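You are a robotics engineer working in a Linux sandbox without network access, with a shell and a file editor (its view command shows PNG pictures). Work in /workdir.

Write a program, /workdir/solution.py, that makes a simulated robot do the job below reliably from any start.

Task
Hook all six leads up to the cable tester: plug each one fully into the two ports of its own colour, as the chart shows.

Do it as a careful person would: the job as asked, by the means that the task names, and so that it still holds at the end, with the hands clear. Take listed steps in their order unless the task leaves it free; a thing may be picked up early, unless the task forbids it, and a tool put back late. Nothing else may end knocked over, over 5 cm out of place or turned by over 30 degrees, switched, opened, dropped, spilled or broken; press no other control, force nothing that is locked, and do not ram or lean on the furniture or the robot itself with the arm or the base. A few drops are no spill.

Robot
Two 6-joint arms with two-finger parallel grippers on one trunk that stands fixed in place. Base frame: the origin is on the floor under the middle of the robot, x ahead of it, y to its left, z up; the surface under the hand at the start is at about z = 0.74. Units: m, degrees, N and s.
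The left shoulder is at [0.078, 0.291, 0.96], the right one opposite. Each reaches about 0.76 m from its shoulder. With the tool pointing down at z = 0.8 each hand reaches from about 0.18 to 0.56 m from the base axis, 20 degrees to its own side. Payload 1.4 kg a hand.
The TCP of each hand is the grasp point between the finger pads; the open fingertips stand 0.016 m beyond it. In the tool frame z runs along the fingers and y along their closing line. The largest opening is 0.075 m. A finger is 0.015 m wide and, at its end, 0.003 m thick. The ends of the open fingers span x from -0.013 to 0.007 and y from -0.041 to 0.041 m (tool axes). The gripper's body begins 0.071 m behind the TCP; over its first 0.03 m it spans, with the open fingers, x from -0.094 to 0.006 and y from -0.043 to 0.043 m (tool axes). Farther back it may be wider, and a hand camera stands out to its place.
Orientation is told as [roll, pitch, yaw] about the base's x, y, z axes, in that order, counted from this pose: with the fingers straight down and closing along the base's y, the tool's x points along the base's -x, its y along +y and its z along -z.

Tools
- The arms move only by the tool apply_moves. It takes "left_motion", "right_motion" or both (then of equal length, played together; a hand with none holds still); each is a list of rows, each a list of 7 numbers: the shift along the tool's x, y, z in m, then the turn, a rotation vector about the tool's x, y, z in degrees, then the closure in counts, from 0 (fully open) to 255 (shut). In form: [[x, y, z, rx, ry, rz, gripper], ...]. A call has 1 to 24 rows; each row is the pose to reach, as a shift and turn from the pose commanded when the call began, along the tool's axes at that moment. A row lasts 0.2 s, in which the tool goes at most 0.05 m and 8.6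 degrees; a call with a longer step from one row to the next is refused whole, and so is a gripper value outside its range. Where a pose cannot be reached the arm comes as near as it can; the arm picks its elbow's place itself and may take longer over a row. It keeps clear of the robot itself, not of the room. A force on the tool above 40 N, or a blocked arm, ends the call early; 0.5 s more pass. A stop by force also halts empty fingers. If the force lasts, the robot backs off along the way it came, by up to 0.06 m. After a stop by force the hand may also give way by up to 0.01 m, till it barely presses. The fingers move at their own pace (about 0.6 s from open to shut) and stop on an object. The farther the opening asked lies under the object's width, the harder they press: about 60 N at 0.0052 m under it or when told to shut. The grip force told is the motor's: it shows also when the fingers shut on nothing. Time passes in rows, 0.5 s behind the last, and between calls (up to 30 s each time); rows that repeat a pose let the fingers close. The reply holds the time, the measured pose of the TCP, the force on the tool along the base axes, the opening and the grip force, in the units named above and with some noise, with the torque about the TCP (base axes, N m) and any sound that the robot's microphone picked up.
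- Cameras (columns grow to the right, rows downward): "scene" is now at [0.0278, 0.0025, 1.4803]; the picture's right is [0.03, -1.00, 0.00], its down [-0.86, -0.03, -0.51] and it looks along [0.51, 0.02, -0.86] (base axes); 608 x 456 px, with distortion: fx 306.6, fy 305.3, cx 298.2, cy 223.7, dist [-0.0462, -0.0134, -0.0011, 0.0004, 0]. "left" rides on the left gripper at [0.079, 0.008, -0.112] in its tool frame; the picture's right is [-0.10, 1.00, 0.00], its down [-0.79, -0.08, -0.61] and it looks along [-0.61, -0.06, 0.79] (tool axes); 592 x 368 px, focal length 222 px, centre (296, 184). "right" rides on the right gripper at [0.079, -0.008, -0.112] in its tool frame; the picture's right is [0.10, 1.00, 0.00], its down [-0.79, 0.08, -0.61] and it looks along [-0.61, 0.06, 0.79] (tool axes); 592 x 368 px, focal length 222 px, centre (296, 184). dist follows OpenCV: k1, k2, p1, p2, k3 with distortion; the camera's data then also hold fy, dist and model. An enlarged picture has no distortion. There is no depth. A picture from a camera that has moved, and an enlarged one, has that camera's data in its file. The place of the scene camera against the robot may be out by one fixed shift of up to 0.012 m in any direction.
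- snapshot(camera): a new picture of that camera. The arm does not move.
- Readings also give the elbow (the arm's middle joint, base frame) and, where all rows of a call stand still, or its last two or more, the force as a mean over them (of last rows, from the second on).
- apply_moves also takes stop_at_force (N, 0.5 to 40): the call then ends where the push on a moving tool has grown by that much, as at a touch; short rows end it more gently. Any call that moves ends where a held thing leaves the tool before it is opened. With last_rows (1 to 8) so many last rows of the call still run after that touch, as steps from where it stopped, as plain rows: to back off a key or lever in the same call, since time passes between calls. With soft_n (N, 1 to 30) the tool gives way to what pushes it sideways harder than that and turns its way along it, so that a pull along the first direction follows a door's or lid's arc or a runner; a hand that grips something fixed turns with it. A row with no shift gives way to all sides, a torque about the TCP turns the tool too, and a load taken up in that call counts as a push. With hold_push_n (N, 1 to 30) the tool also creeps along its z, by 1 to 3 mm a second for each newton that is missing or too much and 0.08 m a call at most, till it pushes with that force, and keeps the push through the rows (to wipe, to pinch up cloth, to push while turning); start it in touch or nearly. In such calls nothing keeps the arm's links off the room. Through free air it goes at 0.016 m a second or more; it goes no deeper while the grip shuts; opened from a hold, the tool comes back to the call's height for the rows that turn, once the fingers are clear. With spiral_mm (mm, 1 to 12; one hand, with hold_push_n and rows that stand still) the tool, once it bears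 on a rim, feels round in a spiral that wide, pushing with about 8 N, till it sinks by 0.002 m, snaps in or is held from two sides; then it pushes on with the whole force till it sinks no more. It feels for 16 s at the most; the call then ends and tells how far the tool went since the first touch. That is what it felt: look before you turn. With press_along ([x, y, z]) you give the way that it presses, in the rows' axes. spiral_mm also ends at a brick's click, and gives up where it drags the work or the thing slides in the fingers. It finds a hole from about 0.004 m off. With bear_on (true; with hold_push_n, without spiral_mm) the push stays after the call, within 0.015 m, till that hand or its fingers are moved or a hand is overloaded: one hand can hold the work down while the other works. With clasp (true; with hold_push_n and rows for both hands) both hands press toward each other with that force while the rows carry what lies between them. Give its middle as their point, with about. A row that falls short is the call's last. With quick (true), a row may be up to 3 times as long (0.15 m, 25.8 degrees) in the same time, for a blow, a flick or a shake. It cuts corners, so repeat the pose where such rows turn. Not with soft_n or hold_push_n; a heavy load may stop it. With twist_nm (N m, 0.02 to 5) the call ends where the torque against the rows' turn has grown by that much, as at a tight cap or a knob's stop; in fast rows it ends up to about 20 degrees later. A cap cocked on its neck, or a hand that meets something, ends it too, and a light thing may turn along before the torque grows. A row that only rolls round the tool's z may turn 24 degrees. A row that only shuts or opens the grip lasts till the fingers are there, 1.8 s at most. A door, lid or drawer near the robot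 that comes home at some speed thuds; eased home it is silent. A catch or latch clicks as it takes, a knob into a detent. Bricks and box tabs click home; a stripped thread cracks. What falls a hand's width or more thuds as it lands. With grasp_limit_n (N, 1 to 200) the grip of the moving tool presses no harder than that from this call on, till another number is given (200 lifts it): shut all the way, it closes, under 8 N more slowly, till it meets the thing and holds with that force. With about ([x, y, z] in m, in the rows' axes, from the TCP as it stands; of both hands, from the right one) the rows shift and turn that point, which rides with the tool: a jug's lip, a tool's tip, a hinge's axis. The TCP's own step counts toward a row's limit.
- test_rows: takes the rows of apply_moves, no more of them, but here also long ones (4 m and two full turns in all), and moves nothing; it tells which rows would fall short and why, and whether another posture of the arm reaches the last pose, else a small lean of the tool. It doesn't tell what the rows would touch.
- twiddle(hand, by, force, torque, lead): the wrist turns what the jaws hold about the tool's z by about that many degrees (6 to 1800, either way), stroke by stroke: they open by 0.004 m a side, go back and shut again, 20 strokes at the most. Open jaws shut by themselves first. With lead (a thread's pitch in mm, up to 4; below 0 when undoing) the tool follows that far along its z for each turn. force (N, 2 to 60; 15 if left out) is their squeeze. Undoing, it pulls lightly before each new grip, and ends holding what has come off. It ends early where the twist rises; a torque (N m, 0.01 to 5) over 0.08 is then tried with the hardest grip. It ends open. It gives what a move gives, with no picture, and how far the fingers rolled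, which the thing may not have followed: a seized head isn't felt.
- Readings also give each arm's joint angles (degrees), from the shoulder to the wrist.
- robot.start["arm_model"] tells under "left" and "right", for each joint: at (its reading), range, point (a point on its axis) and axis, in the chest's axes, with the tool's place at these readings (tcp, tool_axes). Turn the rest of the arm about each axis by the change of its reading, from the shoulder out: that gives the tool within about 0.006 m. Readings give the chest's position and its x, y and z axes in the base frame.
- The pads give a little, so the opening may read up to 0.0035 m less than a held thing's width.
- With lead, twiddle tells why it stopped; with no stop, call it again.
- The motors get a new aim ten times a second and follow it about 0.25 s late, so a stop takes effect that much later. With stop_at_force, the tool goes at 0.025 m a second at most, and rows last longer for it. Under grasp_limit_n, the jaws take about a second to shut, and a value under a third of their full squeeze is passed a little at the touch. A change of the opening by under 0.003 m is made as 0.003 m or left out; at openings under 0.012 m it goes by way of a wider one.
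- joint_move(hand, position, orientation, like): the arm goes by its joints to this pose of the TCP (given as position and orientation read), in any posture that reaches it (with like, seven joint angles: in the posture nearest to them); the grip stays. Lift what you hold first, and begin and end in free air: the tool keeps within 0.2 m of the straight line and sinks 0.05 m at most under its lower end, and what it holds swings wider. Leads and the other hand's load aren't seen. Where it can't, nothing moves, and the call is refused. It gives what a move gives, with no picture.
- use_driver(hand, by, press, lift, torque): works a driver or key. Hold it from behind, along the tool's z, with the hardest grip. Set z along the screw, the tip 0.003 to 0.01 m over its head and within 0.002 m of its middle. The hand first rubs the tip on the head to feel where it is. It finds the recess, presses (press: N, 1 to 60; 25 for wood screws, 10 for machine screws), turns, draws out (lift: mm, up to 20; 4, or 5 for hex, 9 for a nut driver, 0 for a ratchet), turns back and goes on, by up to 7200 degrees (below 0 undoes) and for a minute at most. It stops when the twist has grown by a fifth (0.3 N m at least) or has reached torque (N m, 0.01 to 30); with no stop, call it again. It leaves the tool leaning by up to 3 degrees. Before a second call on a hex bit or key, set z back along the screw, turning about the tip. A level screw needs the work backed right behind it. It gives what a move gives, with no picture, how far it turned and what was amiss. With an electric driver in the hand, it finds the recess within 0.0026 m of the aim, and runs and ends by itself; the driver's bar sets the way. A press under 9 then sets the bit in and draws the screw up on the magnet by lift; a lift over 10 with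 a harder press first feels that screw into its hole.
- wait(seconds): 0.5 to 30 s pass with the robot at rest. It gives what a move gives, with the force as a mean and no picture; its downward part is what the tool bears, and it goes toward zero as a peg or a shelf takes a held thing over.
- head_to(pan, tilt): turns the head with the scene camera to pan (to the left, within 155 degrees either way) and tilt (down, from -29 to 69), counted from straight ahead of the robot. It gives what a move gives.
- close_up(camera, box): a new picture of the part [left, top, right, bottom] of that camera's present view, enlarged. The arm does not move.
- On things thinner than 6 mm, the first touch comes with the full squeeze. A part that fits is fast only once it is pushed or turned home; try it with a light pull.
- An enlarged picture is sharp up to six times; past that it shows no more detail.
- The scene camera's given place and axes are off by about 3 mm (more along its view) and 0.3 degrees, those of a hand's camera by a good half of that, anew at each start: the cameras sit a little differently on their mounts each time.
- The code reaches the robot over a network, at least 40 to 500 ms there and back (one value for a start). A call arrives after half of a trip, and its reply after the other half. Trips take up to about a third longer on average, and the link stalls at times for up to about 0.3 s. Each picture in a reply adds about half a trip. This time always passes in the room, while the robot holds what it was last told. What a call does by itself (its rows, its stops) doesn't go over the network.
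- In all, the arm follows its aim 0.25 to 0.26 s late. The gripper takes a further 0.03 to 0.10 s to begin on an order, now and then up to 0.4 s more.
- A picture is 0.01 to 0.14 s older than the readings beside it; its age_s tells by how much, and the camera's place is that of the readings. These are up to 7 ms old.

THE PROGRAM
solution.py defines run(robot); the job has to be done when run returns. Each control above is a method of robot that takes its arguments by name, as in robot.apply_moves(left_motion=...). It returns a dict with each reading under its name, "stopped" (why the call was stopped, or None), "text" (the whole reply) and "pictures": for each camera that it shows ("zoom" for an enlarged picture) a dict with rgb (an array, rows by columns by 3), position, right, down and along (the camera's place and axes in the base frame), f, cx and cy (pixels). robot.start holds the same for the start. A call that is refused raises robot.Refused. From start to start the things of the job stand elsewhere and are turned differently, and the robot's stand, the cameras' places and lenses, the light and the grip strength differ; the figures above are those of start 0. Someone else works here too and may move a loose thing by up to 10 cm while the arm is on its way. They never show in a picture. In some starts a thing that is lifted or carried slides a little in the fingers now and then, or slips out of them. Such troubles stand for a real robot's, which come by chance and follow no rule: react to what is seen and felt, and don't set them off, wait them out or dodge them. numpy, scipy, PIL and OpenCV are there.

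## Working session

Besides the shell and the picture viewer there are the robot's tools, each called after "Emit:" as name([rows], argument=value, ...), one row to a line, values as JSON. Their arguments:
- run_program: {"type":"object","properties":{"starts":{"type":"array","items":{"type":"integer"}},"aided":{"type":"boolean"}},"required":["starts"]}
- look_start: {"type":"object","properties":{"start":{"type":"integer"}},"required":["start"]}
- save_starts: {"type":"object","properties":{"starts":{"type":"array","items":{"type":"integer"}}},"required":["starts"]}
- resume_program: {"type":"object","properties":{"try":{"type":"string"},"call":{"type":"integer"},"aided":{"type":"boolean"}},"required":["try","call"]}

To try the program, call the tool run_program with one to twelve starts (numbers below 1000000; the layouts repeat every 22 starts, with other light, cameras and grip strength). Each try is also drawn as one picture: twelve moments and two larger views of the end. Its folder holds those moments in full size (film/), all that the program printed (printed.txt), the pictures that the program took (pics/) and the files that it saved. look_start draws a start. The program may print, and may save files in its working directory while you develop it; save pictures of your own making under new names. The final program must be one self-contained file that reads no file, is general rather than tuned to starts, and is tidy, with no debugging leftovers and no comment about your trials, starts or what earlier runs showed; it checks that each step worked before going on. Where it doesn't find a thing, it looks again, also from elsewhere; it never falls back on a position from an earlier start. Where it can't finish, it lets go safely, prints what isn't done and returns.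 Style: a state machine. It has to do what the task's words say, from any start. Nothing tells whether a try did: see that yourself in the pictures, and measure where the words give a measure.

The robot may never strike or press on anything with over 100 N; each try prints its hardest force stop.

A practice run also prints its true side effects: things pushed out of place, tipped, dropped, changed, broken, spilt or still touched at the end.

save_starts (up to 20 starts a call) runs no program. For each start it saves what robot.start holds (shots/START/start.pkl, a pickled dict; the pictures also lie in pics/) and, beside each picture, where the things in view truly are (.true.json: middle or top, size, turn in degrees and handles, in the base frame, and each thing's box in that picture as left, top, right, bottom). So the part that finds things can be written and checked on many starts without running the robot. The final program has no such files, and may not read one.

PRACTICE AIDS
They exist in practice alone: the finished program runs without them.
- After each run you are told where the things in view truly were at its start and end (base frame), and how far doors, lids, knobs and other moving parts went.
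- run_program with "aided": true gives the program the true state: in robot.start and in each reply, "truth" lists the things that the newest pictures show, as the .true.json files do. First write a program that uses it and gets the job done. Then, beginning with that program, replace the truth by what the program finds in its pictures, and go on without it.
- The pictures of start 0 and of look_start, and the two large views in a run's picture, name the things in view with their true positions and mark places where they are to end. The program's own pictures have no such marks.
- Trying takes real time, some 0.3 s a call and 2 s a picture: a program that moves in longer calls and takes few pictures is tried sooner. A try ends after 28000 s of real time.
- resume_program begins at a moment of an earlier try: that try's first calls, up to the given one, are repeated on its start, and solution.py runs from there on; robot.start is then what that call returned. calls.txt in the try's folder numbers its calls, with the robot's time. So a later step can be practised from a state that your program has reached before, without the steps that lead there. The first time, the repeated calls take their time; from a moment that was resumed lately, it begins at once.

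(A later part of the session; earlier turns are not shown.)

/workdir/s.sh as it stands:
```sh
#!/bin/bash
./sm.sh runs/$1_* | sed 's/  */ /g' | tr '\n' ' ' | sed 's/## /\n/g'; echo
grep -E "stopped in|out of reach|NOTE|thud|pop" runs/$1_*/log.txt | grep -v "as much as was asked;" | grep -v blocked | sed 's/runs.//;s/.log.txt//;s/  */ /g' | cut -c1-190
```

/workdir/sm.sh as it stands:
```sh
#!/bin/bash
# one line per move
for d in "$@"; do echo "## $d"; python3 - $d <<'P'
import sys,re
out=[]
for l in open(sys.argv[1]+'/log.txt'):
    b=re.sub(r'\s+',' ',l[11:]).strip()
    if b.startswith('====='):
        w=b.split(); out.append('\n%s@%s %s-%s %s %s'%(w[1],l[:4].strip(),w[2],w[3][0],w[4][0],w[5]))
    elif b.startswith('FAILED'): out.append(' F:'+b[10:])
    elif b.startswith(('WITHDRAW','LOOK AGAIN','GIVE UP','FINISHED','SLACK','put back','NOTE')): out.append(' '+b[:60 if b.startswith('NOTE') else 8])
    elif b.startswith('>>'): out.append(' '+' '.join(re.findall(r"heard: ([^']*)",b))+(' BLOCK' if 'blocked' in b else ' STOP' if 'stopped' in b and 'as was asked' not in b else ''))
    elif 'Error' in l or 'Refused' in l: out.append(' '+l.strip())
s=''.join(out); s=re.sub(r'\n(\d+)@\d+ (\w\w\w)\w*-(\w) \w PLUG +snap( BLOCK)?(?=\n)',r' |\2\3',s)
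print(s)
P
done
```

```bash
cd /workdir && n=$(ls runs | tail -1 | cut -c1-3); cp solution.py old/solution_$n.py; ./s.sh $n
```

```text
runs/026_start11  |whiS 1@58 red-S r LIFT |redR 3@109 blue-S l PLUG WITHDRAW snap 4@155 green-R r PLUG WITHDRAW WITHDRAW snap 5@222 yellow-S l PEEL  6@242 yellow-R l PEEL |redS |whiR |greS 10@359 blue-R l TUG  11@375 blue-R l LIFT |bluR |yelS |yelR 15@486 black-S r LIFT |blaR 17@536 black-S l PLUG snap FINISHED 
runs/026_start12  |whiS 1@60 red-S r LIFT |redR |bluS 4@139 green-R r PEEL |greR |redS 7@222 blue-R l SLIDE |bluR 9@269 green-S l TUG |whiR 11@322 green-S r LIFT F:take_plug 12@333 black-S r TUG  13@349 green-S r LIFT F:take_plug 14@360 green-S r SLIDE 15@377 green-S r SLIDE 16@394 green-S r LIFT 17@415 yellow-R l TUG  18@431 yellow-R l LIFT |yelS |yelR 21@511 black-S r LIFT |blaR |blaS 24@592 green-S l SLIDE 25@608 green-S l SLIDE 26@624 green-S l SLIDE 27@640 green-S l SLIDE 28@656 green-S l PLUG snap FINISHED 
runs/026_start13  |redR |whiS |bluS 3@120 green-S r PEEL |greR |whiR 6@207 red-S r LIFT |redS |bluR |greS 10@315 black-S r LIFT |blaR |blaS 13@396 yellow-R l LIFT |yelS 15@444 yellow-R r PLUG snap FINISHED 
runs/026_start14  0@25 red-S r LIFT |redR |bluS |greR 4@139 white-R l PEEL |whiS 6@197 white-R r PLUG pop snap 7@247 red-R r TUG F:take_cable 8@263 red-S r TUG  9@280 red-R r SLIDE F:take_plug 10@291 red-R r SLIDE F:take_plug 11@302 red-R r SLIDE F:take_plug 12@318 red-R r PLUG F:take_plug |bluR 14@357 red-R r SLIDE |redR 16@406 green-S r SLIDE |redS 18@452 green-S l SLIDE 19@468 green-S r TUG |greS 21@520 yellow-R l TUG  22@536 black-S r LIFT |blaR |blaS 25@619 yellow-R l LIFT |yelS 27@669 yellow-R r PLUG snap FINISHED 
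runs/026_start15  0@25 red-S r LIFT |whiS |redR |bluS 4@137 green-R r PEEL |greR |redS |whiR |greS |bluR 10@316 yellow-R l LIFT |yelS |yelR 13@393 black-S r LIFT |blaR 15@444 black-S l PLUG F:gauge put back 16@467 black-S l PLUG snap FINISHED 
runs/026_start16  0@25 red-S r LIFT |whiS |redR |bluS 4@141 green-S r PEEL  5@161 green-R r PEEL |greR 7@212 red-S l TUG |whiR |greS |redS |yelS 12@369 blue-R l SLIDE |bluR 14@415 yellow-R l SLIDE 15@431 yellow-R l SLIDE 16@447 yellow-R l SLIDE 17@463 yellow-R l LIFT 18@484 yellow-R r PLUG F:take_plug 19@495 yellow-R r PLUG F:take_plug 20@505 yellow-R l TUG F:take_cable 21@521 black-S r TUG  22@537 yellow-R l SLIDE 23@554 yellow-R r PLUG F:take_plug 24@565 yellow-R r PLUG F:take_plug 25@576 black-S r LIFT |blaR |blaS 28@657 yellow-R l SLIDE 29@673 yellow-R r PLUG snap FINISHED 
runs/026_start17  0@25 red-S r LIFT 1@45 white-R l LIFT |whiS |redR |bluS |greR |redS |whiR |bluR |greS 10@332 yellow-R l LIFT |yelS |yelR 13@409 black-S r LIFT |blaR 15@459 black-S l PLUG snap FINISHED 
runs/026_start18  |whiS 1@62 red-S r LIFT |redR |bluS |greR 5@180 red-S l PLUG WITHDRAW WITHDRAW snap 6@239 white-R r PLUG F:gauge put back |whiR |bluR 9@329 green-S l PLUG F:approach |greS 11@370 yellow-R l LIFT 12@389 yellow-S l PLUG BLOCK snap BLOCK |yelR 14@460 black-S r LIFT |blaR 16@510 black-S l PLUG snap FINISHED 
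runs/026_start19  |whiS 1@58 red-S r LIFT |redR |bluS 4@137 green-R r PLUG WITHDRAW snap |redS |whiR |bluR |greS 9@319 yellow-R l LIFT |yelS |yelR 12@396 black-S r LIFT |blaR 14@446 black-S l PLUG snap FINISHED 
runs/026_start20  0@25 white-R l LIFT 1@44 red-S r LIFT |whiS |redR |bluS |greR 6@193 red-S l TUG |greS 8@242 red-S r TUG  9@259 red-S l PLUG WITHDRAW snap 10@304 white-R r PLUG STOP F:carry put back |whiR |bluR 13@387 yellow-R l LIFT |yelS |yelR 16@471 black-S r LIFT |blaR 18@523 black-S r LIFT |blaS 20@588 red-S l TUG F:take_cable 21@604 red-S l TUG F:take_cable 22@619 red-S l TUG  23@636 red-S l TUG pop 24@659 red-S l PLUG snap FINISHED 
runs/026_start21  |whiS 1@60 red-S r LIFT |redR |bluS 4@141 green-R r PEEL |greR |bluR |greS 8@250 red-S r SLIDE |whiR 10@301 red-S r SLIDE 11@317 red-S r SLIDE 12@333 red-S r LIFT 13@353 red-S l PLUG F:gauge put back |redS 15@404 black-S r TUG  16@420 yellow-R l LIFT |yelS 18@468 yellow-R r LIFT |yelR 20@518 black-S r LIFT |blaR 22@570 black-S r PLUG snap FINISHED 
026_start14: 208 271.6 >> ['heard: pop']
026_start18: 330 398.1 >> ["left hand out of reach, approached as far as the arm can: row 19 (row 19: the arm can't take that pose from this posture; short by 0.004 m and 0.0 degrees)"]
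026_start20: 313 404.2 >> ['stopped in row 17 (right hand): the force on the tool passed its limit at 45 N (the readings are from after the stop); the commanded pose is now the measured one'
026_start20: 645 826.9 >> ['heard: pop']
```

```bash
cd /workdir && ls && wc -l src/*.py dev.py && cat mk.sh s.sh lg.sh && cat dev.py
```

```text
__pycache__
an1.py
an2.py
an3.py
an4.py
an5.py
an6.py
an7.py
dev.py
draw.py
e1.py
e2.py
e3.py
ed.py
exp.py
exp_insert.py
fits.pkl
fits2.pkl
geo0.py
geo1.py
greys.pkl
kin.py
lg.sh
lib0.py
mk.sh
mont.py
off.py
old
pics
pics.py
replay.py
res4.pkl
rev.py
runs
rv.py
s.sh
setup_exp.py
shots
sm.sh
solution.py
src
start0
t1.py
t10.py
t11.py
t12.py
t13.py
t14.py
t15.py
t16.py
t17.py
t18.py
t19.py
t2.py
t20.py
t21.py
t22.py
t23.py
t24.py
t25.py
t26.py
t27.py
t28.py
t29.py
t3.py
t30.py
t31.py
t32.py
t33.py
t4.py
t5.py
t6.py
t7.py
t8.py
t9.py
v
vis0.py
x16.py
x17.py
x18.py
x19.py
   95 src/10_base.py
   69 src/20_things.py
  200 src/30_panel.py
   73 src/40_plug.py
  324 src/50_arm.py
  188 src/55_table.py
   44 src/60_head.py
  409 src/70_plan.py
  444 src/80_job.py
   29 dev.py
 1875 total
#!/bin/bash
cd /workdir
cat src/*.py "$@" dev.py > solution.py
python3 -m py_compile solution.py
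#!/bin/bash
./sm.sh runs/$1_* | sed 's/  */ /g' | tr '\n' ' ' | sed 's/## /\n/g'; echo
grep -E "stopped in|out of reach|NOTE|thud|pop" runs/$1_*/log.txt | grep -v "as much as was asked;" | grep -v blocked | sed 's/runs.//;s/.log.txt//;s/  */ /g' | cut -c1-190
#!/bin/bash
# lg.sh RUN_START first last : log lines of calls
d=$(ls -d runs/$(printf %03d ${1%_*})_start${1#*_}); awk -v a=$2 -v b=$3 '$1>=a && $1<=b' $d/log.txt | cut -c1-4,12- | sed 's/  */ /g' | cut -c1-${4:-200}
import pickle, time, traceback, zlib
np.set_printoptions(precision=2, suppress=True, linewidth=220)
LOG=[]; LINES=[]; CLOCK=[0.0]
def log(*a):
    LINES.append('%4d %6.1f '%(len(LOG)-1,CLOCK[0])+' '.join(('%.2f'%x if isinstance(x,(float,np.floating)) else str(x)) for x in a))
def tag(**k): LOG[-1][3].update({a:(b.copy() if hasattr(b,'copy') else b) for a,b in k.items()})
def _slim(r):
    r=dict(r); r['pictures']={c:dict(p,rgb=cv2.imencode('.jpg',np.ascontiguousarray(p['rgb'][:,:,::-1]),[cv2.IMWRITE_JPEG_QUALITY,97,cv2.IMWRITE_JPEG_SAMPLING_FACTOR,cv2.IMWRITE_JPEG_SAMPLING_FACTOR_444])[1]) for c,p in r.get('pictures',{}).items()}
    return r
class Rec:
    def __init__(s,robot): s.r=robot; s.start=robot.start; s.Refused=robot.Refused; LOG.append(('start',{},_slim(robot.start),{}))
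    def __getattr__(s,n):
        if n.startswith('__'): raise AttributeError(n)
        def f(**k):
            t=time.time(); r=getattr(s.r,n)(**k); LOG.append((n,k,_slim(r),dict(dt=time.time()-t)))
            CLOCK[0]=r.get('time_s',CLOCK[0])
            extra=[l for l in r['text'].split('\n') if not l.startswith(('left_','right_','time_s','chest','head pan','left joints','right joints','taken','stops so far')) and 'has an f' not in l]
            if extra: log('   >>',extra)
            return r
        return f
_main=globals().get('experiment') or run
def run(robot):
    t=time.time(); c=time.process_time()
    try: _main(Rec(robot))
    except Exception: log(traceback.format_exc()); print(traceback.format_exc())
    pickle.dump(LOG,open('log.pkl','wb')); open('log.txt','w').write('\n'.join(LINES)+'\n'); print('real %.0f cpu %.0f'%(time.time()-t,time.process_time()-c))
def show(d):
    if d.shape==(4,4): return np.r_[d[:3,3]/MM,angles(d)].round(1)
    return np.r_[d[:3]/MM,np.degrees(d[3:])].round(1)
```

```bash
cd /workdir && cat src/10_base.py src/80_job.py
```

```text
import cv2
import numpy as np
from scipy.spatial.transform import Rotation

MM = 0.001
UP = np.array([0.0, 0.0, 1.0])


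# --------------------------------------------------------------------------
# Poses (4 x 4 matrices)
# --------------------------------------------------------------------------

def rot(vector):
    """Rotation matrix of a rotation vector in radians."""
    return cv2.Rodrigues(np.asarray(vector, float))[0]


def rotvec(matrix):
    return Rotation.from_matrix(matrix[:3, :3]).as_rotvec()


def euler(roll=0.0, pitch=0.0, yaw=0.0):
    return Rotation.from_euler("xyz", [roll, pitch, yaw], degrees=True).as_matrix()


def angles(matrix):
    """Roll, pitch and yaw in degrees."""
    m = matrix
    return np.degrees([np.arctan2(m[2, 1], m[2, 2]), -np.arcsin(np.clip(m[2, 0], -1, 1)),
                       np.arctan2(m[1, 0], m[0, 0])])


def heading(frame):
    return float(np.degrees(np.arctan2(frame[1, 0], frame[0, 0])))


def pose(position=(0, 0, 0), rotation=None):
    out = np.eye(4)
    out[:3, 3] = position
    if rotation is not None:
        out[:3, :3] = rotation
    return out


def level(place, height, yaw):
    """The level pose with this heading at a height over a place."""
    return pose([place[0], place[1], height], euler(yaw=yaw))


def at_height(frame, height):
    return shifted(frame, [0, 0, height - frame[2, 3]])


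def inv(frame):
    return pose(-frame[:3, :3].T @ frame[:3, 3], frame[:3, :3].T)


def apply(frame, points):
    return np.asarray(points, float) @ frame[:3, :3].T + frame[:3, 3]


def apply_each(frames, points):
    return points @ frames[:, :3, :3].transpose(0, 2, 1) + frames[:, None, :3, 3]


def shifted(frame, shift):
    """The pose moved along the outer frame's axes."""
    return pose(shift) @ frame


def nudged(frame, delta):
    """The pose shifted and turned along its own axes."""
    return frame @ pose(delta[:3], rot(delta[3:]))


def offset(frame, other):
    """The nudge that takes one pose to the other."""
    between = inv(frame) @ other
    return np.r_[between[:3, 3], rotvec(between)]


def spread(mm, degrees):
    """Six standard deviations of a pose, in metres and radians."""
    return np.r_[np.broadcast_to(mm, 3) * MM, np.radians(np.broadcast_to(degrees, 3))]


def unit(vectors):
    vectors = np.asarray(vectors, float)
    return vectors / (np.linalg.norm(vectors, axis=-1, keepdims=True) + 1e-12)


def wrap(degrees):
    return (degrees + 180.0) % 360.0 - 180.0


# --------------------------------------------------------------------------
# The job, as a state machine: each state does one step, checks it and
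# returns the next state.
# --------------------------------------------------------------------------

HEAD_POSES = ((0, 58), (14, 54), (-14, 54), (0, 45), (30, 50), (-30, 50))
SAFE_HEIGHT = 0.07              # a pinch this high clears the seated plugs and their cables
HOVER = 0.023
GAP, HIGH = 4 * MM, 0.7 * MM    # the pin's tip is lined up this far before and over the port's middle
SEATED_GAP = 2.6 * MM           # a plug that is seen to stand off farther is not home
END_ON = 12                     # degrees of dip from which the camera cannot tell how a held plug points
BACKDROPS = {"red": "blue", "blue": "red", "black": "yellow", "yellow": "green", "green": "yellow", "white": "green"}
TABLE_SEARCH = pose_grid([span(0.015, 0.003), span(0.011, 0.0012), 0], [0, 0, span(16, 4)])
TABLE_DOUBT = spread([6, 6, 1.5], [1, 2, 10])
RAISED_SEARCH = pose_grid([span(0.009, 0.003), span(0.006, 0.0012), 0], [0, span(30, 15), span(12, 6)])
HAND_SEARCH = pose_grid([span(0.01, 0.002), 0, span(0.005, 0.001)], [0, span(21, 3), 0])
HAND_DOUBT = spread([3, 0.5, 3], [1, 8, 1])
SLIP_SEARCH = pose_grid([np.arange(-14, 1) * MM, 0, span(MM, 0.5 * MM)], [0, 0, 0])
MOVE_LIMIT, REFUSAL_LIMIT = 40, 4


class Job:
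    def __init__(self, robot):
        self.link = Link(robot)
        self.head = Head(self.link)
        self.arms = [Arm(self.link, side) for side in ("left", "right")]
        self.seated = set()
        self.in_doubt = False           # whether the seated plugs need a look
        self.setbacks = {name: [] for name in PORTS}    # where each end was taken without getting it home
        self.peeled = []
        self.moves_made = self.fruitless_looks = self.entries = self.refusals = 0
        self.layout = self.move = self.arm = self.end = None
        self.held = self.taken = None   # the plug's pose in the pinch's frame, now and as it was gripped
        self.depth = 0.0                # how far the pin is in its port

    def run(self):
        state = self.set_up
        while state:
            try:
                state = state()
            except self.link.robot.Refused:
                log("NOTE refused", __import__("traceback").format_exc())
                self.refusals += 1
                state = self.set_down if self.arm and self.refusals < REFUSAL_LIMIT else self.give_up

    # -- Getting ready

    def set_up(self):
        for arm in self.arms:
            arm.park()
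        if not any(self.head.find_tester(*aim) for aim in HEAD_POSES):
            return self.give_up
        return self.survey if all(self.calibrate(arm) for arm in self.arms) else self.give_up

    def calibrate(self, arm):
        """Finds the camera's place on the hand, then the hand's true pose from two looks at the ports."""
        arm.base, out = self.head.base, arm.outward
        for y in (0.42, 0.36, 0.24, 0.12):
            arm.move(pose([-0.2, y * out, 0.12], euler(pitch=35)), pace=0.04)
            if arm.find_mount():
                break
        good_looks = 0
        for x, y, z, pitch, yaw in ((-0.15, 0.25, 0.1, 10, -10), (-0.1, 0.12, 0.07, 0, 0),
                                    (-0.12, 0.18, 0.08, 5, 0), (-0.1, 0.22, 0.07, 0, 0)):
            arm.move(pose([x, y * out, z], euler(0, pitch, yaw * out)))
            good_looks += arm.look() is not None
            if good_looks == 2:
                break
        arm.move(at_height(arm.pinch, 0.15))
        arm.park()
        return good_looks == 2

    # -- Choosing

    def survey(self):
        self.layout = Layout(self.head.survey(wide=self.fruitless_looks > 0), set(self.seated))
        tag(seated=self.seated, setbacks={k: list(v) for k, v in self.setbacks.items()}, errors=[a.errors.copy() for a in self.arms])
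        if len(self.seated) == len(PORTS) or self.in_doubt or "pop" in self.link.sounds:
            return self.inspect
        return self.plan

    def plan(self):
        move = Planner(self.layout, self.arms, self.setbacks).best_move(self.peeled)
        return self.look_again if move is None else self.begin(move)

    def look_again(self):
        log("LOOK AGAIN")
        while self.fruitless_looks < 3:
            self.fruitless_looks += 1
            if self.head.find_tester(*HEAD_POSES[self.fruitless_looks % 3]):
                return self.survey
        return self.give_up

    def inspect(self):
        """Looks whether the plugs that were seated are still home, from elsewhere too if one seems not to be."""
        self.link.sounds, self.in_doubt = "", False
        gaps = dict.fromkeys(sorted(self.seated), np.inf)
        for aim in HEAD_POSES[:3]:
            if max(gaps.values(), default=0) > SEATED_GAP and self.head.find_tester(*aim):
                gaps = {name: min(gap, self.head.plug_gap(*name)) for name, gap in gaps.items()}
        self.seated = {name for name, gap in gaps.items() if gap < np.inf}
        for name in sorted(self.seated):
            if gaps[name] > SEATED_GAP:
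                self.seated.remove(name)
                move = Planner(Layout(self.layout.table, set(self.seated)), self.arms, self.setbacks).reseat(name, gaps[name])
                return self.survey if move is None else self.begin(move)
        return self.finish if len(self.seated) == len(PORTS) else self.survey

    def begin(self, move):
        if self.move and self.move.way == move.way == "lift" and self.end.name == move.end.name:
            self.setbacks[self.end.name].append(self.move.place[:2, 3])
        self.move, self.arm, self.end, self.depth = move, move.arm, move.end, 0.0
        tag(move=(self.end.name, self.arm.side, move.place @ move.stance, move.spot, move.way))
        log("=====", self.moves_made, *self.end.name, self.arm.side, move.way.upper(), show(move.place)[[0, 1, 5]], show(move.stance)[4:], "" if move.spot is None else show(move.spot)[[0, 1, 5]])
        self.moves_made += 1
        self.peeled += [self.end.colour] * (move.way == "peel")
        self.fruitless_looks = self.entries = 0
        return self.approach if self.moves_made <= MOVE_LIMIT else self.give_up

    def failed(self, state):
        self.setbacks[self.end.name].append(self.move.place[:2, 3])
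        log("FAILED in", __import__("sys")._getframe(1).f_code.co_name)
        return state

    # -- Taking hold

    def approach(self):
        arm, grasp = self.arm, self.move.place @ self.move.stance
        arm.opening = self.move.opening
        if not arm.move(at_height(grasp, 0.14), shifted(grasp, SAFE_HEIGHT * UP), pace=0.04):
            return self.failed(self.clear)
        arm.look()
        if not arm.move(shifted(grasp, HOVER * UP), pace=0.02):
            return self.failed(self.clear)
        arm.look()
        return self.take_cable if self.move.by_cable else self.take_plug

    def sight_plug(self):
        """The plug's pose as the hand's camera sees it, on the table or raised by a cable; None if not there."""
        arm, end, outline = self.arm, self.end, Silhouette(self.end.colour)
        middle = apply(end.plug, end.kind.middle)
        view = arm.zoom(apply(inv(arm.pinch), middle), 3)
        plug, share = outline.fit(view, inv(arm.camera), end.plug, TABLE_SEARCH, TABLE_DOUBT)
        log("  sight", show(offset(end.plug, plug)), share)
        if share < 0.6 and end.colour in SIDEWAYS:
            tipped, better = Silhouette(end.colour, SIDEWAYS).fit(
                view, inv(arm.camera), at_height(end.plug, end.kind.width / 2), TABLE_SEARCH, TABLE_DOUBT)
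            log("  sight sideways", show(offset(end.plug, tipped)), better)
            if better > share + 0.15:
                plug, share = at_height(tipped, end.kind.height / 2), better
        for height in middle[2] + np.array([0.005, 0.015, 0.025]) if share < 0.6 else ():
            guess = shifted(end.plug, self.layout.table.along_sight(middle, height) - middle)
            raised, better = outline.fit(view, inv(arm.camera), guess, RAISED_SEARCH, spread(4, [15, 15, 10]))
            log("  sight raised", show(offset(end.plug, raised)), better)
            if better > share + 0.15:
                plug, share = raised, better - 0.15
        return plug if share > (0.25 if self.move.way == "slide" else 0.4) else None

    def shut_at(self, place):
        arm, grasp = self.arm, place @ self.move.stance
        arm.lower(grasp)
        ahead, _, above = offset(grasp, arm.pinch)[:3]
        if ahead > 3 * MM and above < 4 * MM and self.move.way == "plug":
            arm.move(grasp @ pose([-ahead, 0, max(above, 0)]), pace=0.004)
        arm.grip(0)
        log("  shut", show(offset(grasp, arm.pinch)), "width", arm.reading("gripper_width") / MM, self.end.kind.width / MM)

    def holding(self):
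        width, kind = self.arm.reading("gripper_width"), self.end.kind
        if self.move.by_cable:
            return 0.5 * MM < width < 8 * MM
        return kind.width - 3 * MM < width < kind.width + 0.3 * MM and not self.holding_sideways()

    def holding_sideways(self):
        kind = self.end.kind
        return not kind.is_round and kind.height - 3 * MM < self.arm.reading("gripper_width") < kind.height

    def take_plug(self):
        plug = self.sight_plug()
        if plug is None:
            return self.failed(self.clear)
        dip = np.clip(angles(plug)[1], 0, 25) * (self.move.way == "plug")
        self.shut_at(place_on(plug, self.end.kind) @ pose(rotation=euler(pitch=dip)))
        held = inv(self.arm.pinch) @ plug
        self.held = self.taken = pose([np.hypot(*held[:2, 3]), 0, held[2, 3]], euler(pitch=angles(held)[1]))
        if not self.holding():
            return self.failed(self.roll_over if self.holding_sideways() else self.let_go)
        return {"plug": self.carry, "lift": self.lay_down, "slide": self.drag, "reseat": self.reseat}[self.move.way]

    def take_cable(self):
        self.shut_at(at_height(self.move.place, -3 * MM))
        self.arm.zoom([0, 0, 0.005], 2.5)  # DEV
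        # A cable that is nipped at the very fingertips shows no width, yet can be drawn along the table.
        if not (self.holding() or self.move.way == "tug" and self.arm.pinch[2, 3] < 2 * MM):
            return self.failed(self.let_go)
        return self.peel if self.move.way == "peel" else self.drag

    # -- Carrying

    def drag(self):
        move, height = self.move, 5 * MM
        self.arm.move(at_height(self.arm.pinch, height), at_height(move.spot @ move.stance, height), pace=0.012)
        self.setbacks[self.end.name].append(move.place[:2, 3])
        return self.let_go

    def roll_over(self):
        """Tips a flat plug that lies on its side onto its face."""
        arm = self.arm
        rolled = Planner(self.layout, self.arms, self.setbacks).rolled(self.move)
        log("NOTE roll", None if rolled is None else show(rolled))
        if rolled is None:
            return self.drag if self.move.way == "slide" else self.let_go
        upright = pose(rolled[:3, 3], arm.pinch[:3, :3])
        arm.move(upright, shifted(rolled, 4 * MM * UP), rolled, pace=0.02)
        arm.grip(self.move.opening)
        away = rolled @ inv(PINCH) @ pose([0, 0, -0.035]) @ PINCH
        arm.move(away, at_height(upright, 0.05), pace=0.02)
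        return self.clear

    def peel(self):
        """Lifts a lead by its bend till it hangs free of the others, and lays it out again, plugs first."""
        arm, move = self.arm, self.move
        start, spot, top = arm.pinch, move.spot @ move.stance, move.length + 0.05
        room = min(LANDING - spot[0, 3], move.length - 0.03)
        landing = shifted(spot, [room, 0, 0])
        if not arm.move(at_height(start, 0.04), at_height(shifted(start, [0.04, 0, 0]), top), pace=0.02):
            return self.failed(self.set_down)
        arm.move(at_height(landing, top), pace=0.02)
        arm.move(at_height(landing, move.length - 0.01), at_height(spot, max(move.length - room - 0.04, 6 * MM)), pace=0.015)
        return self.let_go

    def bring_to(self, target, retreat):
        """Draws the held plug back, lifts it over the other leads and brings it down to a pose."""
        start = self.arm.pinch
        back = shifted(start, -retreat * (start @ inv(self.move.stance))[:3, 0])
        way = offset(back, target)
        rise = 0.2 if self.layout.passes_loose_plugs(self.end, target[:2, 3]) else 0.05
        height = SAFE_HEIGHT + rise * np.linalg.norm((target - back)[:2, 3])
        over = [at_height(nudged(back, way * share), height) for share in (0.2, 0.7)]
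        return self.arm.move(at_height(back, start[2, 3] + 0.01), at_height(back, SAFE_HEIGHT), *over,
                             at_height(target, SAFE_HEIGHT), target, pace=0.025)

    def lay_down(self):
        spot = self.move.spot @ self.move.stance
        if not (self.bring_to(shifted(spot, HOVER * UP), self.layout.retreat(self.end)) and self.holding()):
            return self.failed(self.set_down)
        self.arm.look()
        self.arm.lower(spot)
        return self.let_go

    def put_back(self):
        """Lays the plug down near its port, to be taken anew."""
        self.move.stance = np.eye(4)
        planner = Planner(self.layout, self.arms, self.setbacks)
        move = planner.lift(self.end, [(self.arm, self.move.stance)], self.arm.pinch[:2, 3])
        self.move.spot = self.move.place if move is None else move.spot
        log("  put back", show(self.move.spot))
        return self.lay_down

    def pinch_for(self, depth, high=0.0):
        """The pinch's pose at which the pin is this deep in its port."""
        return pose(self.end.port + [depth - self.end.kind.pin, 0, high]) @ inv(self.held)

    def gauging_pose(self):
        """A pose in which the held plug stands out well from what the camera sees behind it."""
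        sight = self.held[:3, 3] + 0.3 * self.end.kind.height * UP - self.arm.mount[:3, 3]
        band = PORTS[BACKDROPS[self.end.colour], self.end.box] + 0.018 * UP
        return pose(band - sight * (1 + 0.045 / sight[0]) - self.arm.mount[:3, 3])

    def carry(self):
        arrived = self.bring_to(self.gauging_pose(), self.layout.retreat(self.end))
        if not self.holding():
            return self.failed(self.set_down)
        return self.gauge if arrived else self.failed(self.put_back)

    # -- Plugging in

    def gauge(self):
        """Measures how the plug sits in the fingers, and whether it can go home like that."""
        arm = self.arm
        arm.look()
        view = arm.zoom(apply(self.held, self.end.kind.middle), 5)
        held, share = Silhouette(self.end.colour, glare=1).fit(view, inv(arm.mount), self.taken, HAND_SEARCH, HAND_DOUBT)
        log("  gauge", show(held), "change", show(offset(self.held, held))[[0, 2, 4]], share)
        if share < 0.35 or angles(held)[1] > END_ON + 4 * len(self.setbacks[self.end.name][2:]):
            return self.failed(self.put_back)
        self.held = held
        home = self.pinch_for(self.end.kind.pin)
        log("  clearance", self.layout.clearance(home, self.end.kind.width) / MM)
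        if self.layout.clearance(home, self.end.kind.width) < 3 * MM or not arm.joints_for(home)[1]:
            return self.failed(self.put_back)
        return self.line_up

    def tip(self, pinch):
        """Where the pin's tip is, from the middle of its port."""
        return apply(pinch @ self.held, [self.end.kind.pin, 0, 0]) - self.end.port

    def line_up(self):
        arm, before = self.arm, self.pinch_for(-0.015)
        arm.move(at_height(before, arm.pinch[2, 3]), before, pace=0.015)
        for attempt in range(7):
            arm.settle(self.pinch_for(-GAP, HIGH))
            seen = arm.look() is not None
            miss = self.tip(arm.pinch) - [-GAP, 0, HIGH]
            log("    miss", miss / MM, "sag", np.degrees(arm.sag))
            if not self.holding():
                return self.failed(self.set_down)
            if seen and np.linalg.norm(miss[1:]) < (1.0 + 0.15 * attempt) * MM:
                return self.feed
        return self.withdraw

    def press(self, steps):
        """Goes through depths and forces along the pin, then looks how far off the port's axis its tip is."""
        axis, front = self.held[:3, 0], self.held[:3, 3]
        targets = [self.pinch_for(depth, HIGH * (depth < 2 * MM)) for depth, _ in steps]
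        heard = len(self.link.sounds)
        self.arm.follow(targets, [force * np.r_[axis, np.cross(front, axis)] for _, force in steps])
        if "snap" in self.link.sounds[heard:]:
            self.seated.add(self.end.name)
        seen = self.arm.look(learn=False)
        tip = self.tip(self.arm.pinch if seen is None else seen)
        log("    press to %.1f f %.0f" % (steps[-1][0] / MM, max(f for _, f in steps)), "tip", tip / MM, self.arm.reading("force"))
        self.depth = tip[0]
        return np.linalg.norm(tip[1:])

    def feed(self):
        """Eases the pin in by short steps, pressing harder only while it is on the port's axis."""
        force, goal = 3.0, max(self.end.kind.pin - 11 * MM, 3 * MM)
        aside = self.press([(-1.5 * MM, 0), (0, 0), (1.5 * MM, 0), (3 * MM, 0.5), (4 * MM, 1.5), (4 * MM, force)])
        for _ in range(12):
            if self.end.name in self.seated or self.depth > (goal if force < 14 else 4 * MM) and aside < 3.5 * MM:
                return self.press_home
            if aside > (2.2 * MM if self.depth < 1.5 * MM else 3.5 * MM) or force > 14:
                break
            before = self.depth
            ahead = min(before + 5 * MM, self.end.kind.pin)
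            aside = self.press([((before + ahead) / 2, force), (ahead, force + 2), (ahead, force + 2)])
            force += 3.5 * (self.depth < before + 2.5 * MM)
        return self.withdraw

    def reseat(self):
        """Takes a plug that was gripped part way out of its port as lined up."""
        self.depth = self.tip(self.arm.pinch)[0]
        self.held = inv(self.arm.pinch) @ pose(self.end.port + [self.depth - self.end.kind.pin, 0, 0])
        return self.press_home

    def push(self, top):
        """One firm push. The wrist is relieved again within the call."""
        ahead = np.clip(self.end.kind.pin, self.depth + MM, self.depth + 8 * MM)
        return self.press([(ahead - MM, force) for force in np.linspace(8, top, 4)]
                          + [(ahead, top * share) for share in (1, 1, 0.66, 0.33, 0.05)])

    def press_home(self):
        """Pushes harder each time till the plug snaps in, then once more to have it fully home."""
        aside = 0.0
        for top in (20, 26, 32, 34, 34):
            if self.end.name in self.seated or aside > 4.5 * MM:
                break
            aside = self.push(top)
        if self.end.name not in self.seated:
            return self.check_flush if aside < 2 * MM else self.withdraw
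        self.push(15)
        return self.let_go

    def check_flush(self):
        """After the hardest push with no snap heard, a plug that is seen to sit against its port counts as home."""
        arm, outline = self.arm, Silhouette(self.end.colour, glare=1)
        view = arm.zoom(apply(self.held, self.end.kind.middle), 5)
        held, score = outline.search(view, inv(arm.mount), self.held, SLIP_SEARCH)
        log("NOTE flush?", self.depth / MM, show(offset(self.held, held)), score)
        if self.depth + offset(self.held, held)[0] < self.end.kind.pin - MM:
            return self.withdraw
        self.seated.add(self.end.name)
        self.in_doubt = True
        return self.let_go

    def withdraw(self):
        """Draws the pin out again, for another try or to lay the plug down."""
        log("WITHDRAW")
        force = 4.0
        for _ in range(14):
            before = self.depth
            if before < 1.5 * MM:
                break
            self.press([(before - MM, -force / 3), (before - 2 * MM, -force * 2 / 3), (before - 3 * MM, -force),
                        (before - 3 * MM, -force), (before - 5 * MM, -2)])
            force = min(force + 5, 30) if self.depth > before - 2 * MM else 6.0
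        self.seated.discard(self.end.name)
        self.arm.move(self.pinch_for(-0.015), pace=0.008)
        self.arm.take_up_slack()
        self.depth = 0.0
        self.entries += 1
        if not self.holding():
            return self.failed(self.set_down)
        if self.entries >= 4:
            return self.failed(self.put_back)
        target = self.gauging_pose()
        self.arm.move(at_height(self.arm.pinch, target[2, 3]), target)
        return self.gauge

    # -- Leaving

    def set_down(self):
        """Lowers whatever the fingers still hold to the table."""
        arm = self.arm
        if arm.opening == 0 and arm.reading("gripper_width") > 0.5 * MM:
            below = at_height(arm.pinch, 2 * GRASP_HEIGHT)
            if self.layout.clearance(below, self.move.opening) > 3 * MM and arm.reaches(below):
                arm.move(shifted(below, HOVER * UP), pace=0.02)
            else:
                below = self.move.place @ self.move.stance
                self.bring_to(shifted(below, HOVER * UP), 0.0)
            arm.lower(below)
        return self.let_go

    def let_go(self):
        arm = self.arm
        arm.move(arm.pinch)
        arm.grip(max(arm.reading("gripper_width") + 9 * MM, 14 * MM))
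        return self.clear

    def clear(self):
        arm = self.arm
        start = arm.pinch
        arm.move(shifted(start @ pose([-4 * MM, 0, 0]), 0.05 * UP),
                 at_height(shifted(start, [-0.03, 0, 0]), 0.17), pace=0.025)
        arm.park()
        return self.survey

    def finish(self):
        log("FINISHED")
        print("All six leads are hooked up.")
        return None

    def give_up(self):
        log("GIVE UP")
        self.head.find_tester(0, 58)  # DEV
        missing = [f"{colour} {box}" for colour, box in PORTS if (colour, box) not in self.seated]
        print("Not plugged in:", ", ".join(missing))
        return None


def run(robot):
    Job(robot).run()
```

```bash
cd /workdir && ./s.sh 026
```

```text
runs/026_start11  |whiS 1@58 red-S r LIFT |redR 3@109 blue-S l PLUG WITHDRAW snap 4@155 green-R r PLUG WITHDRAW WITHDRAW snap 5@222 yellow-S l PEEL  6@242 yellow-R l PEEL |redS |whiR |greS 10@359 blue-R l TUG  11@375 blue-R l LIFT |bluR |yelS |yelR 15@486 black-S r LIFT |blaR 17@536 black-S l PLUG snap FINISHED 
runs/026_start12  |whiS 1@60 red-S r LIFT |redR |bluS 4@139 green-R r PEEL |greR |redS 7@222 blue-R l SLIDE |bluR 9@269 green-S l TUG |whiR 11@322 green-S r LIFT F:take_plug 12@333 black-S r TUG  13@349 green-S r LIFT F:take_plug 14@360 green-S r SLIDE 15@377 green-S r SLIDE 16@394 green-S r LIFT 17@415 yellow-R l TUG  18@431 yellow-R l LIFT |yelS |yelR 21@511 black-S r LIFT |blaR |blaS 24@592 green-S l SLIDE 25@608 green-S l SLIDE 26@624 green-S l SLIDE 27@640 green-S l SLIDE 28@656 green-S l PLUG snap FINISHED 
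runs/026_start13  |redR |whiS |bluS 3@120 green-S r PEEL |greR |whiR 6@207 red-S r LIFT |redS |bluR |greS 10@315 black-S r LIFT |blaR |blaS 13@396 yellow-R l LIFT |yelS 15@444 yellow-R r PLUG snap FINISHED 
runs/026_start14  0@25 red-S r LIFT |redR |bluS |greR 4@139 white-R l PEEL |whiS 6@197 white-R r PLUG pop snap 7@247 red-R r TUG F:take_cable 8@263 red-S r TUG  9@280 red-R r SLIDE F:take_plug 10@291 red-R r SLIDE F:take_plug 11@302 red-R r SLIDE F:take_plug 12@318 red-R r PLUG F:take_plug |bluR 14@357 red-R r SLIDE |redR 16@406 green-S r SLIDE |redS 18@452 green-S l SLIDE 19@468 green-S r TUG |greS 21@520 yellow-R l TUG  22@536 black-S r LIFT |blaR |blaS 25@619 yellow-R l LIFT |yelS 27@669 yellow-R r PLUG snap FINISHED 
runs/026_start15  0@25 red-S r LIFT |whiS |redR |bluS 4@137 green-R r PEEL |greR |redS |whiR |greS |bluR 10@316 yellow-R l LIFT |yelS |yelR 13@393 black-S r LIFT |blaR 15@444 black-S l PLUG F:gauge put back 16@467 black-S l PLUG snap FINISHED 
runs/026_start16  0@25 red-S r LIFT |whiS |redR |bluS 4@141 green-S r PEEL  5@161 green-R r PEEL |greR 7@212 red-S l TUG |whiR |greS |redS |yelS 12@369 blue-R l SLIDE |bluR 14@415 yellow-R l SLIDE 15@431 yellow-R l SLIDE 16@447 yellow-R l SLIDE 17@463 yellow-R l LIFT 18@484 yellow-R r PLUG F:take_plug 19@495 yellow-R r PLUG F:take_plug 20@505 yellow-R l TUG F:take_cable 21@521 black-S r TUG  22@537 yellow-R l SLIDE 23@554 yellow-R r PLUG F:take_plug 24@565 yellow-R r PLUG F:take_plug 25@576 black-S r LIFT |blaR |blaS 28@657 yellow-R l SLIDE 29@673 yellow-R r PLUG snap FINISHED 
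runs/026_start17  0@25 red-S r LIFT 1@45 white-R l LIFT |whiS |redR |bluS |greR |redS |whiR |bluR |greS 10@332 yellow-R l LIFT |yelS |yelR 13@409 black-S r LIFT |blaR 15@459 black-S l PLUG snap FINISHED 
runs/026_start18  |whiS 1@62 red-S r LIFT |redR |bluS |greR 5@180 red-S l PLUG WITHDRAW WITHDRAW snap 6@239 white-R r PLUG F:gauge put back |whiR |bluR 9@329 green-S l PLUG F:approach |greS 11@370 yellow-R l LIFT 12@389 yellow-S l PLUG BLOCK snap BLOCK |yelR 14@460 black-S r LIFT |blaR 16@510 black-S l PLUG snap FINISHED 
runs/026_start19  |whiS 1@58 red-S r LIFT |redR |bluS 4@137 green-R r PLUG WITHDRAW snap |redS |whiR |bluR |greS 9@319 yellow-R l LIFT |yelS |yelR 12@396 black-S r LIFT |blaR 14@446 black-S l PLUG snap FINISHED 
runs/026_start20  0@25 white-R l LIFT 1@44 red-S r LIFT |whiS |redR |bluS |greR 6@193 red-S l TUG |greS 8@242 red-S r TUG  9@259 red-S l PLUG WITHDRAW snap 10@304 white-R r PLUG STOP F:carry put back |whiR |bluR 13@387 yellow-R l LIFT |yelS |yelR 16@471 black-S r LIFT |blaR 18@523 black-S r LIFT |blaS 20@588 red-S l TUG F:take_cable 21@604 red-S l TUG F:take_cable 22@619 red-S l TUG  23@636 red-S l TUG pop 24@659 red-S l PLUG snap FINISHED 
runs/026_start21  |whiS 1@60 red-S r LIFT |redR |bluS 4@141 green-R r PEEL |greR |bluR |greS 8@250 red-S r SLIDE |whiR 10@301 red-S r SLIDE 11@317 red-S r SLIDE 12@333 red-S r LIFT 13@353 red-S l PLUG F:gauge put back |redS 15@404 black-S r TUG  16@420 yellow-R l LIFT |yelS 18@468 yellow-R r LIFT |yelR 20@518 black-S r LIFT |blaR 22@570 black-S r PLUG snap FINISHED 
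026_start14: 208 271.6 >> ['heard: pop']
026_start18: 330 398.1 >> ["left hand out of reach, approached as far as the arm can: row 19 (row 19: the arm can't take that pose from this posture; short by 0.004 m and 0.0 degrees)"]
026_start20: 313 404.2 >> ['stopped in row 17 (right hand): the force on the tool passed its limit at 45 N (the readings are from after the stop); the commanded pose is now the measured one'
026_start20: 645 826.9 >> ['heard: pop']
```

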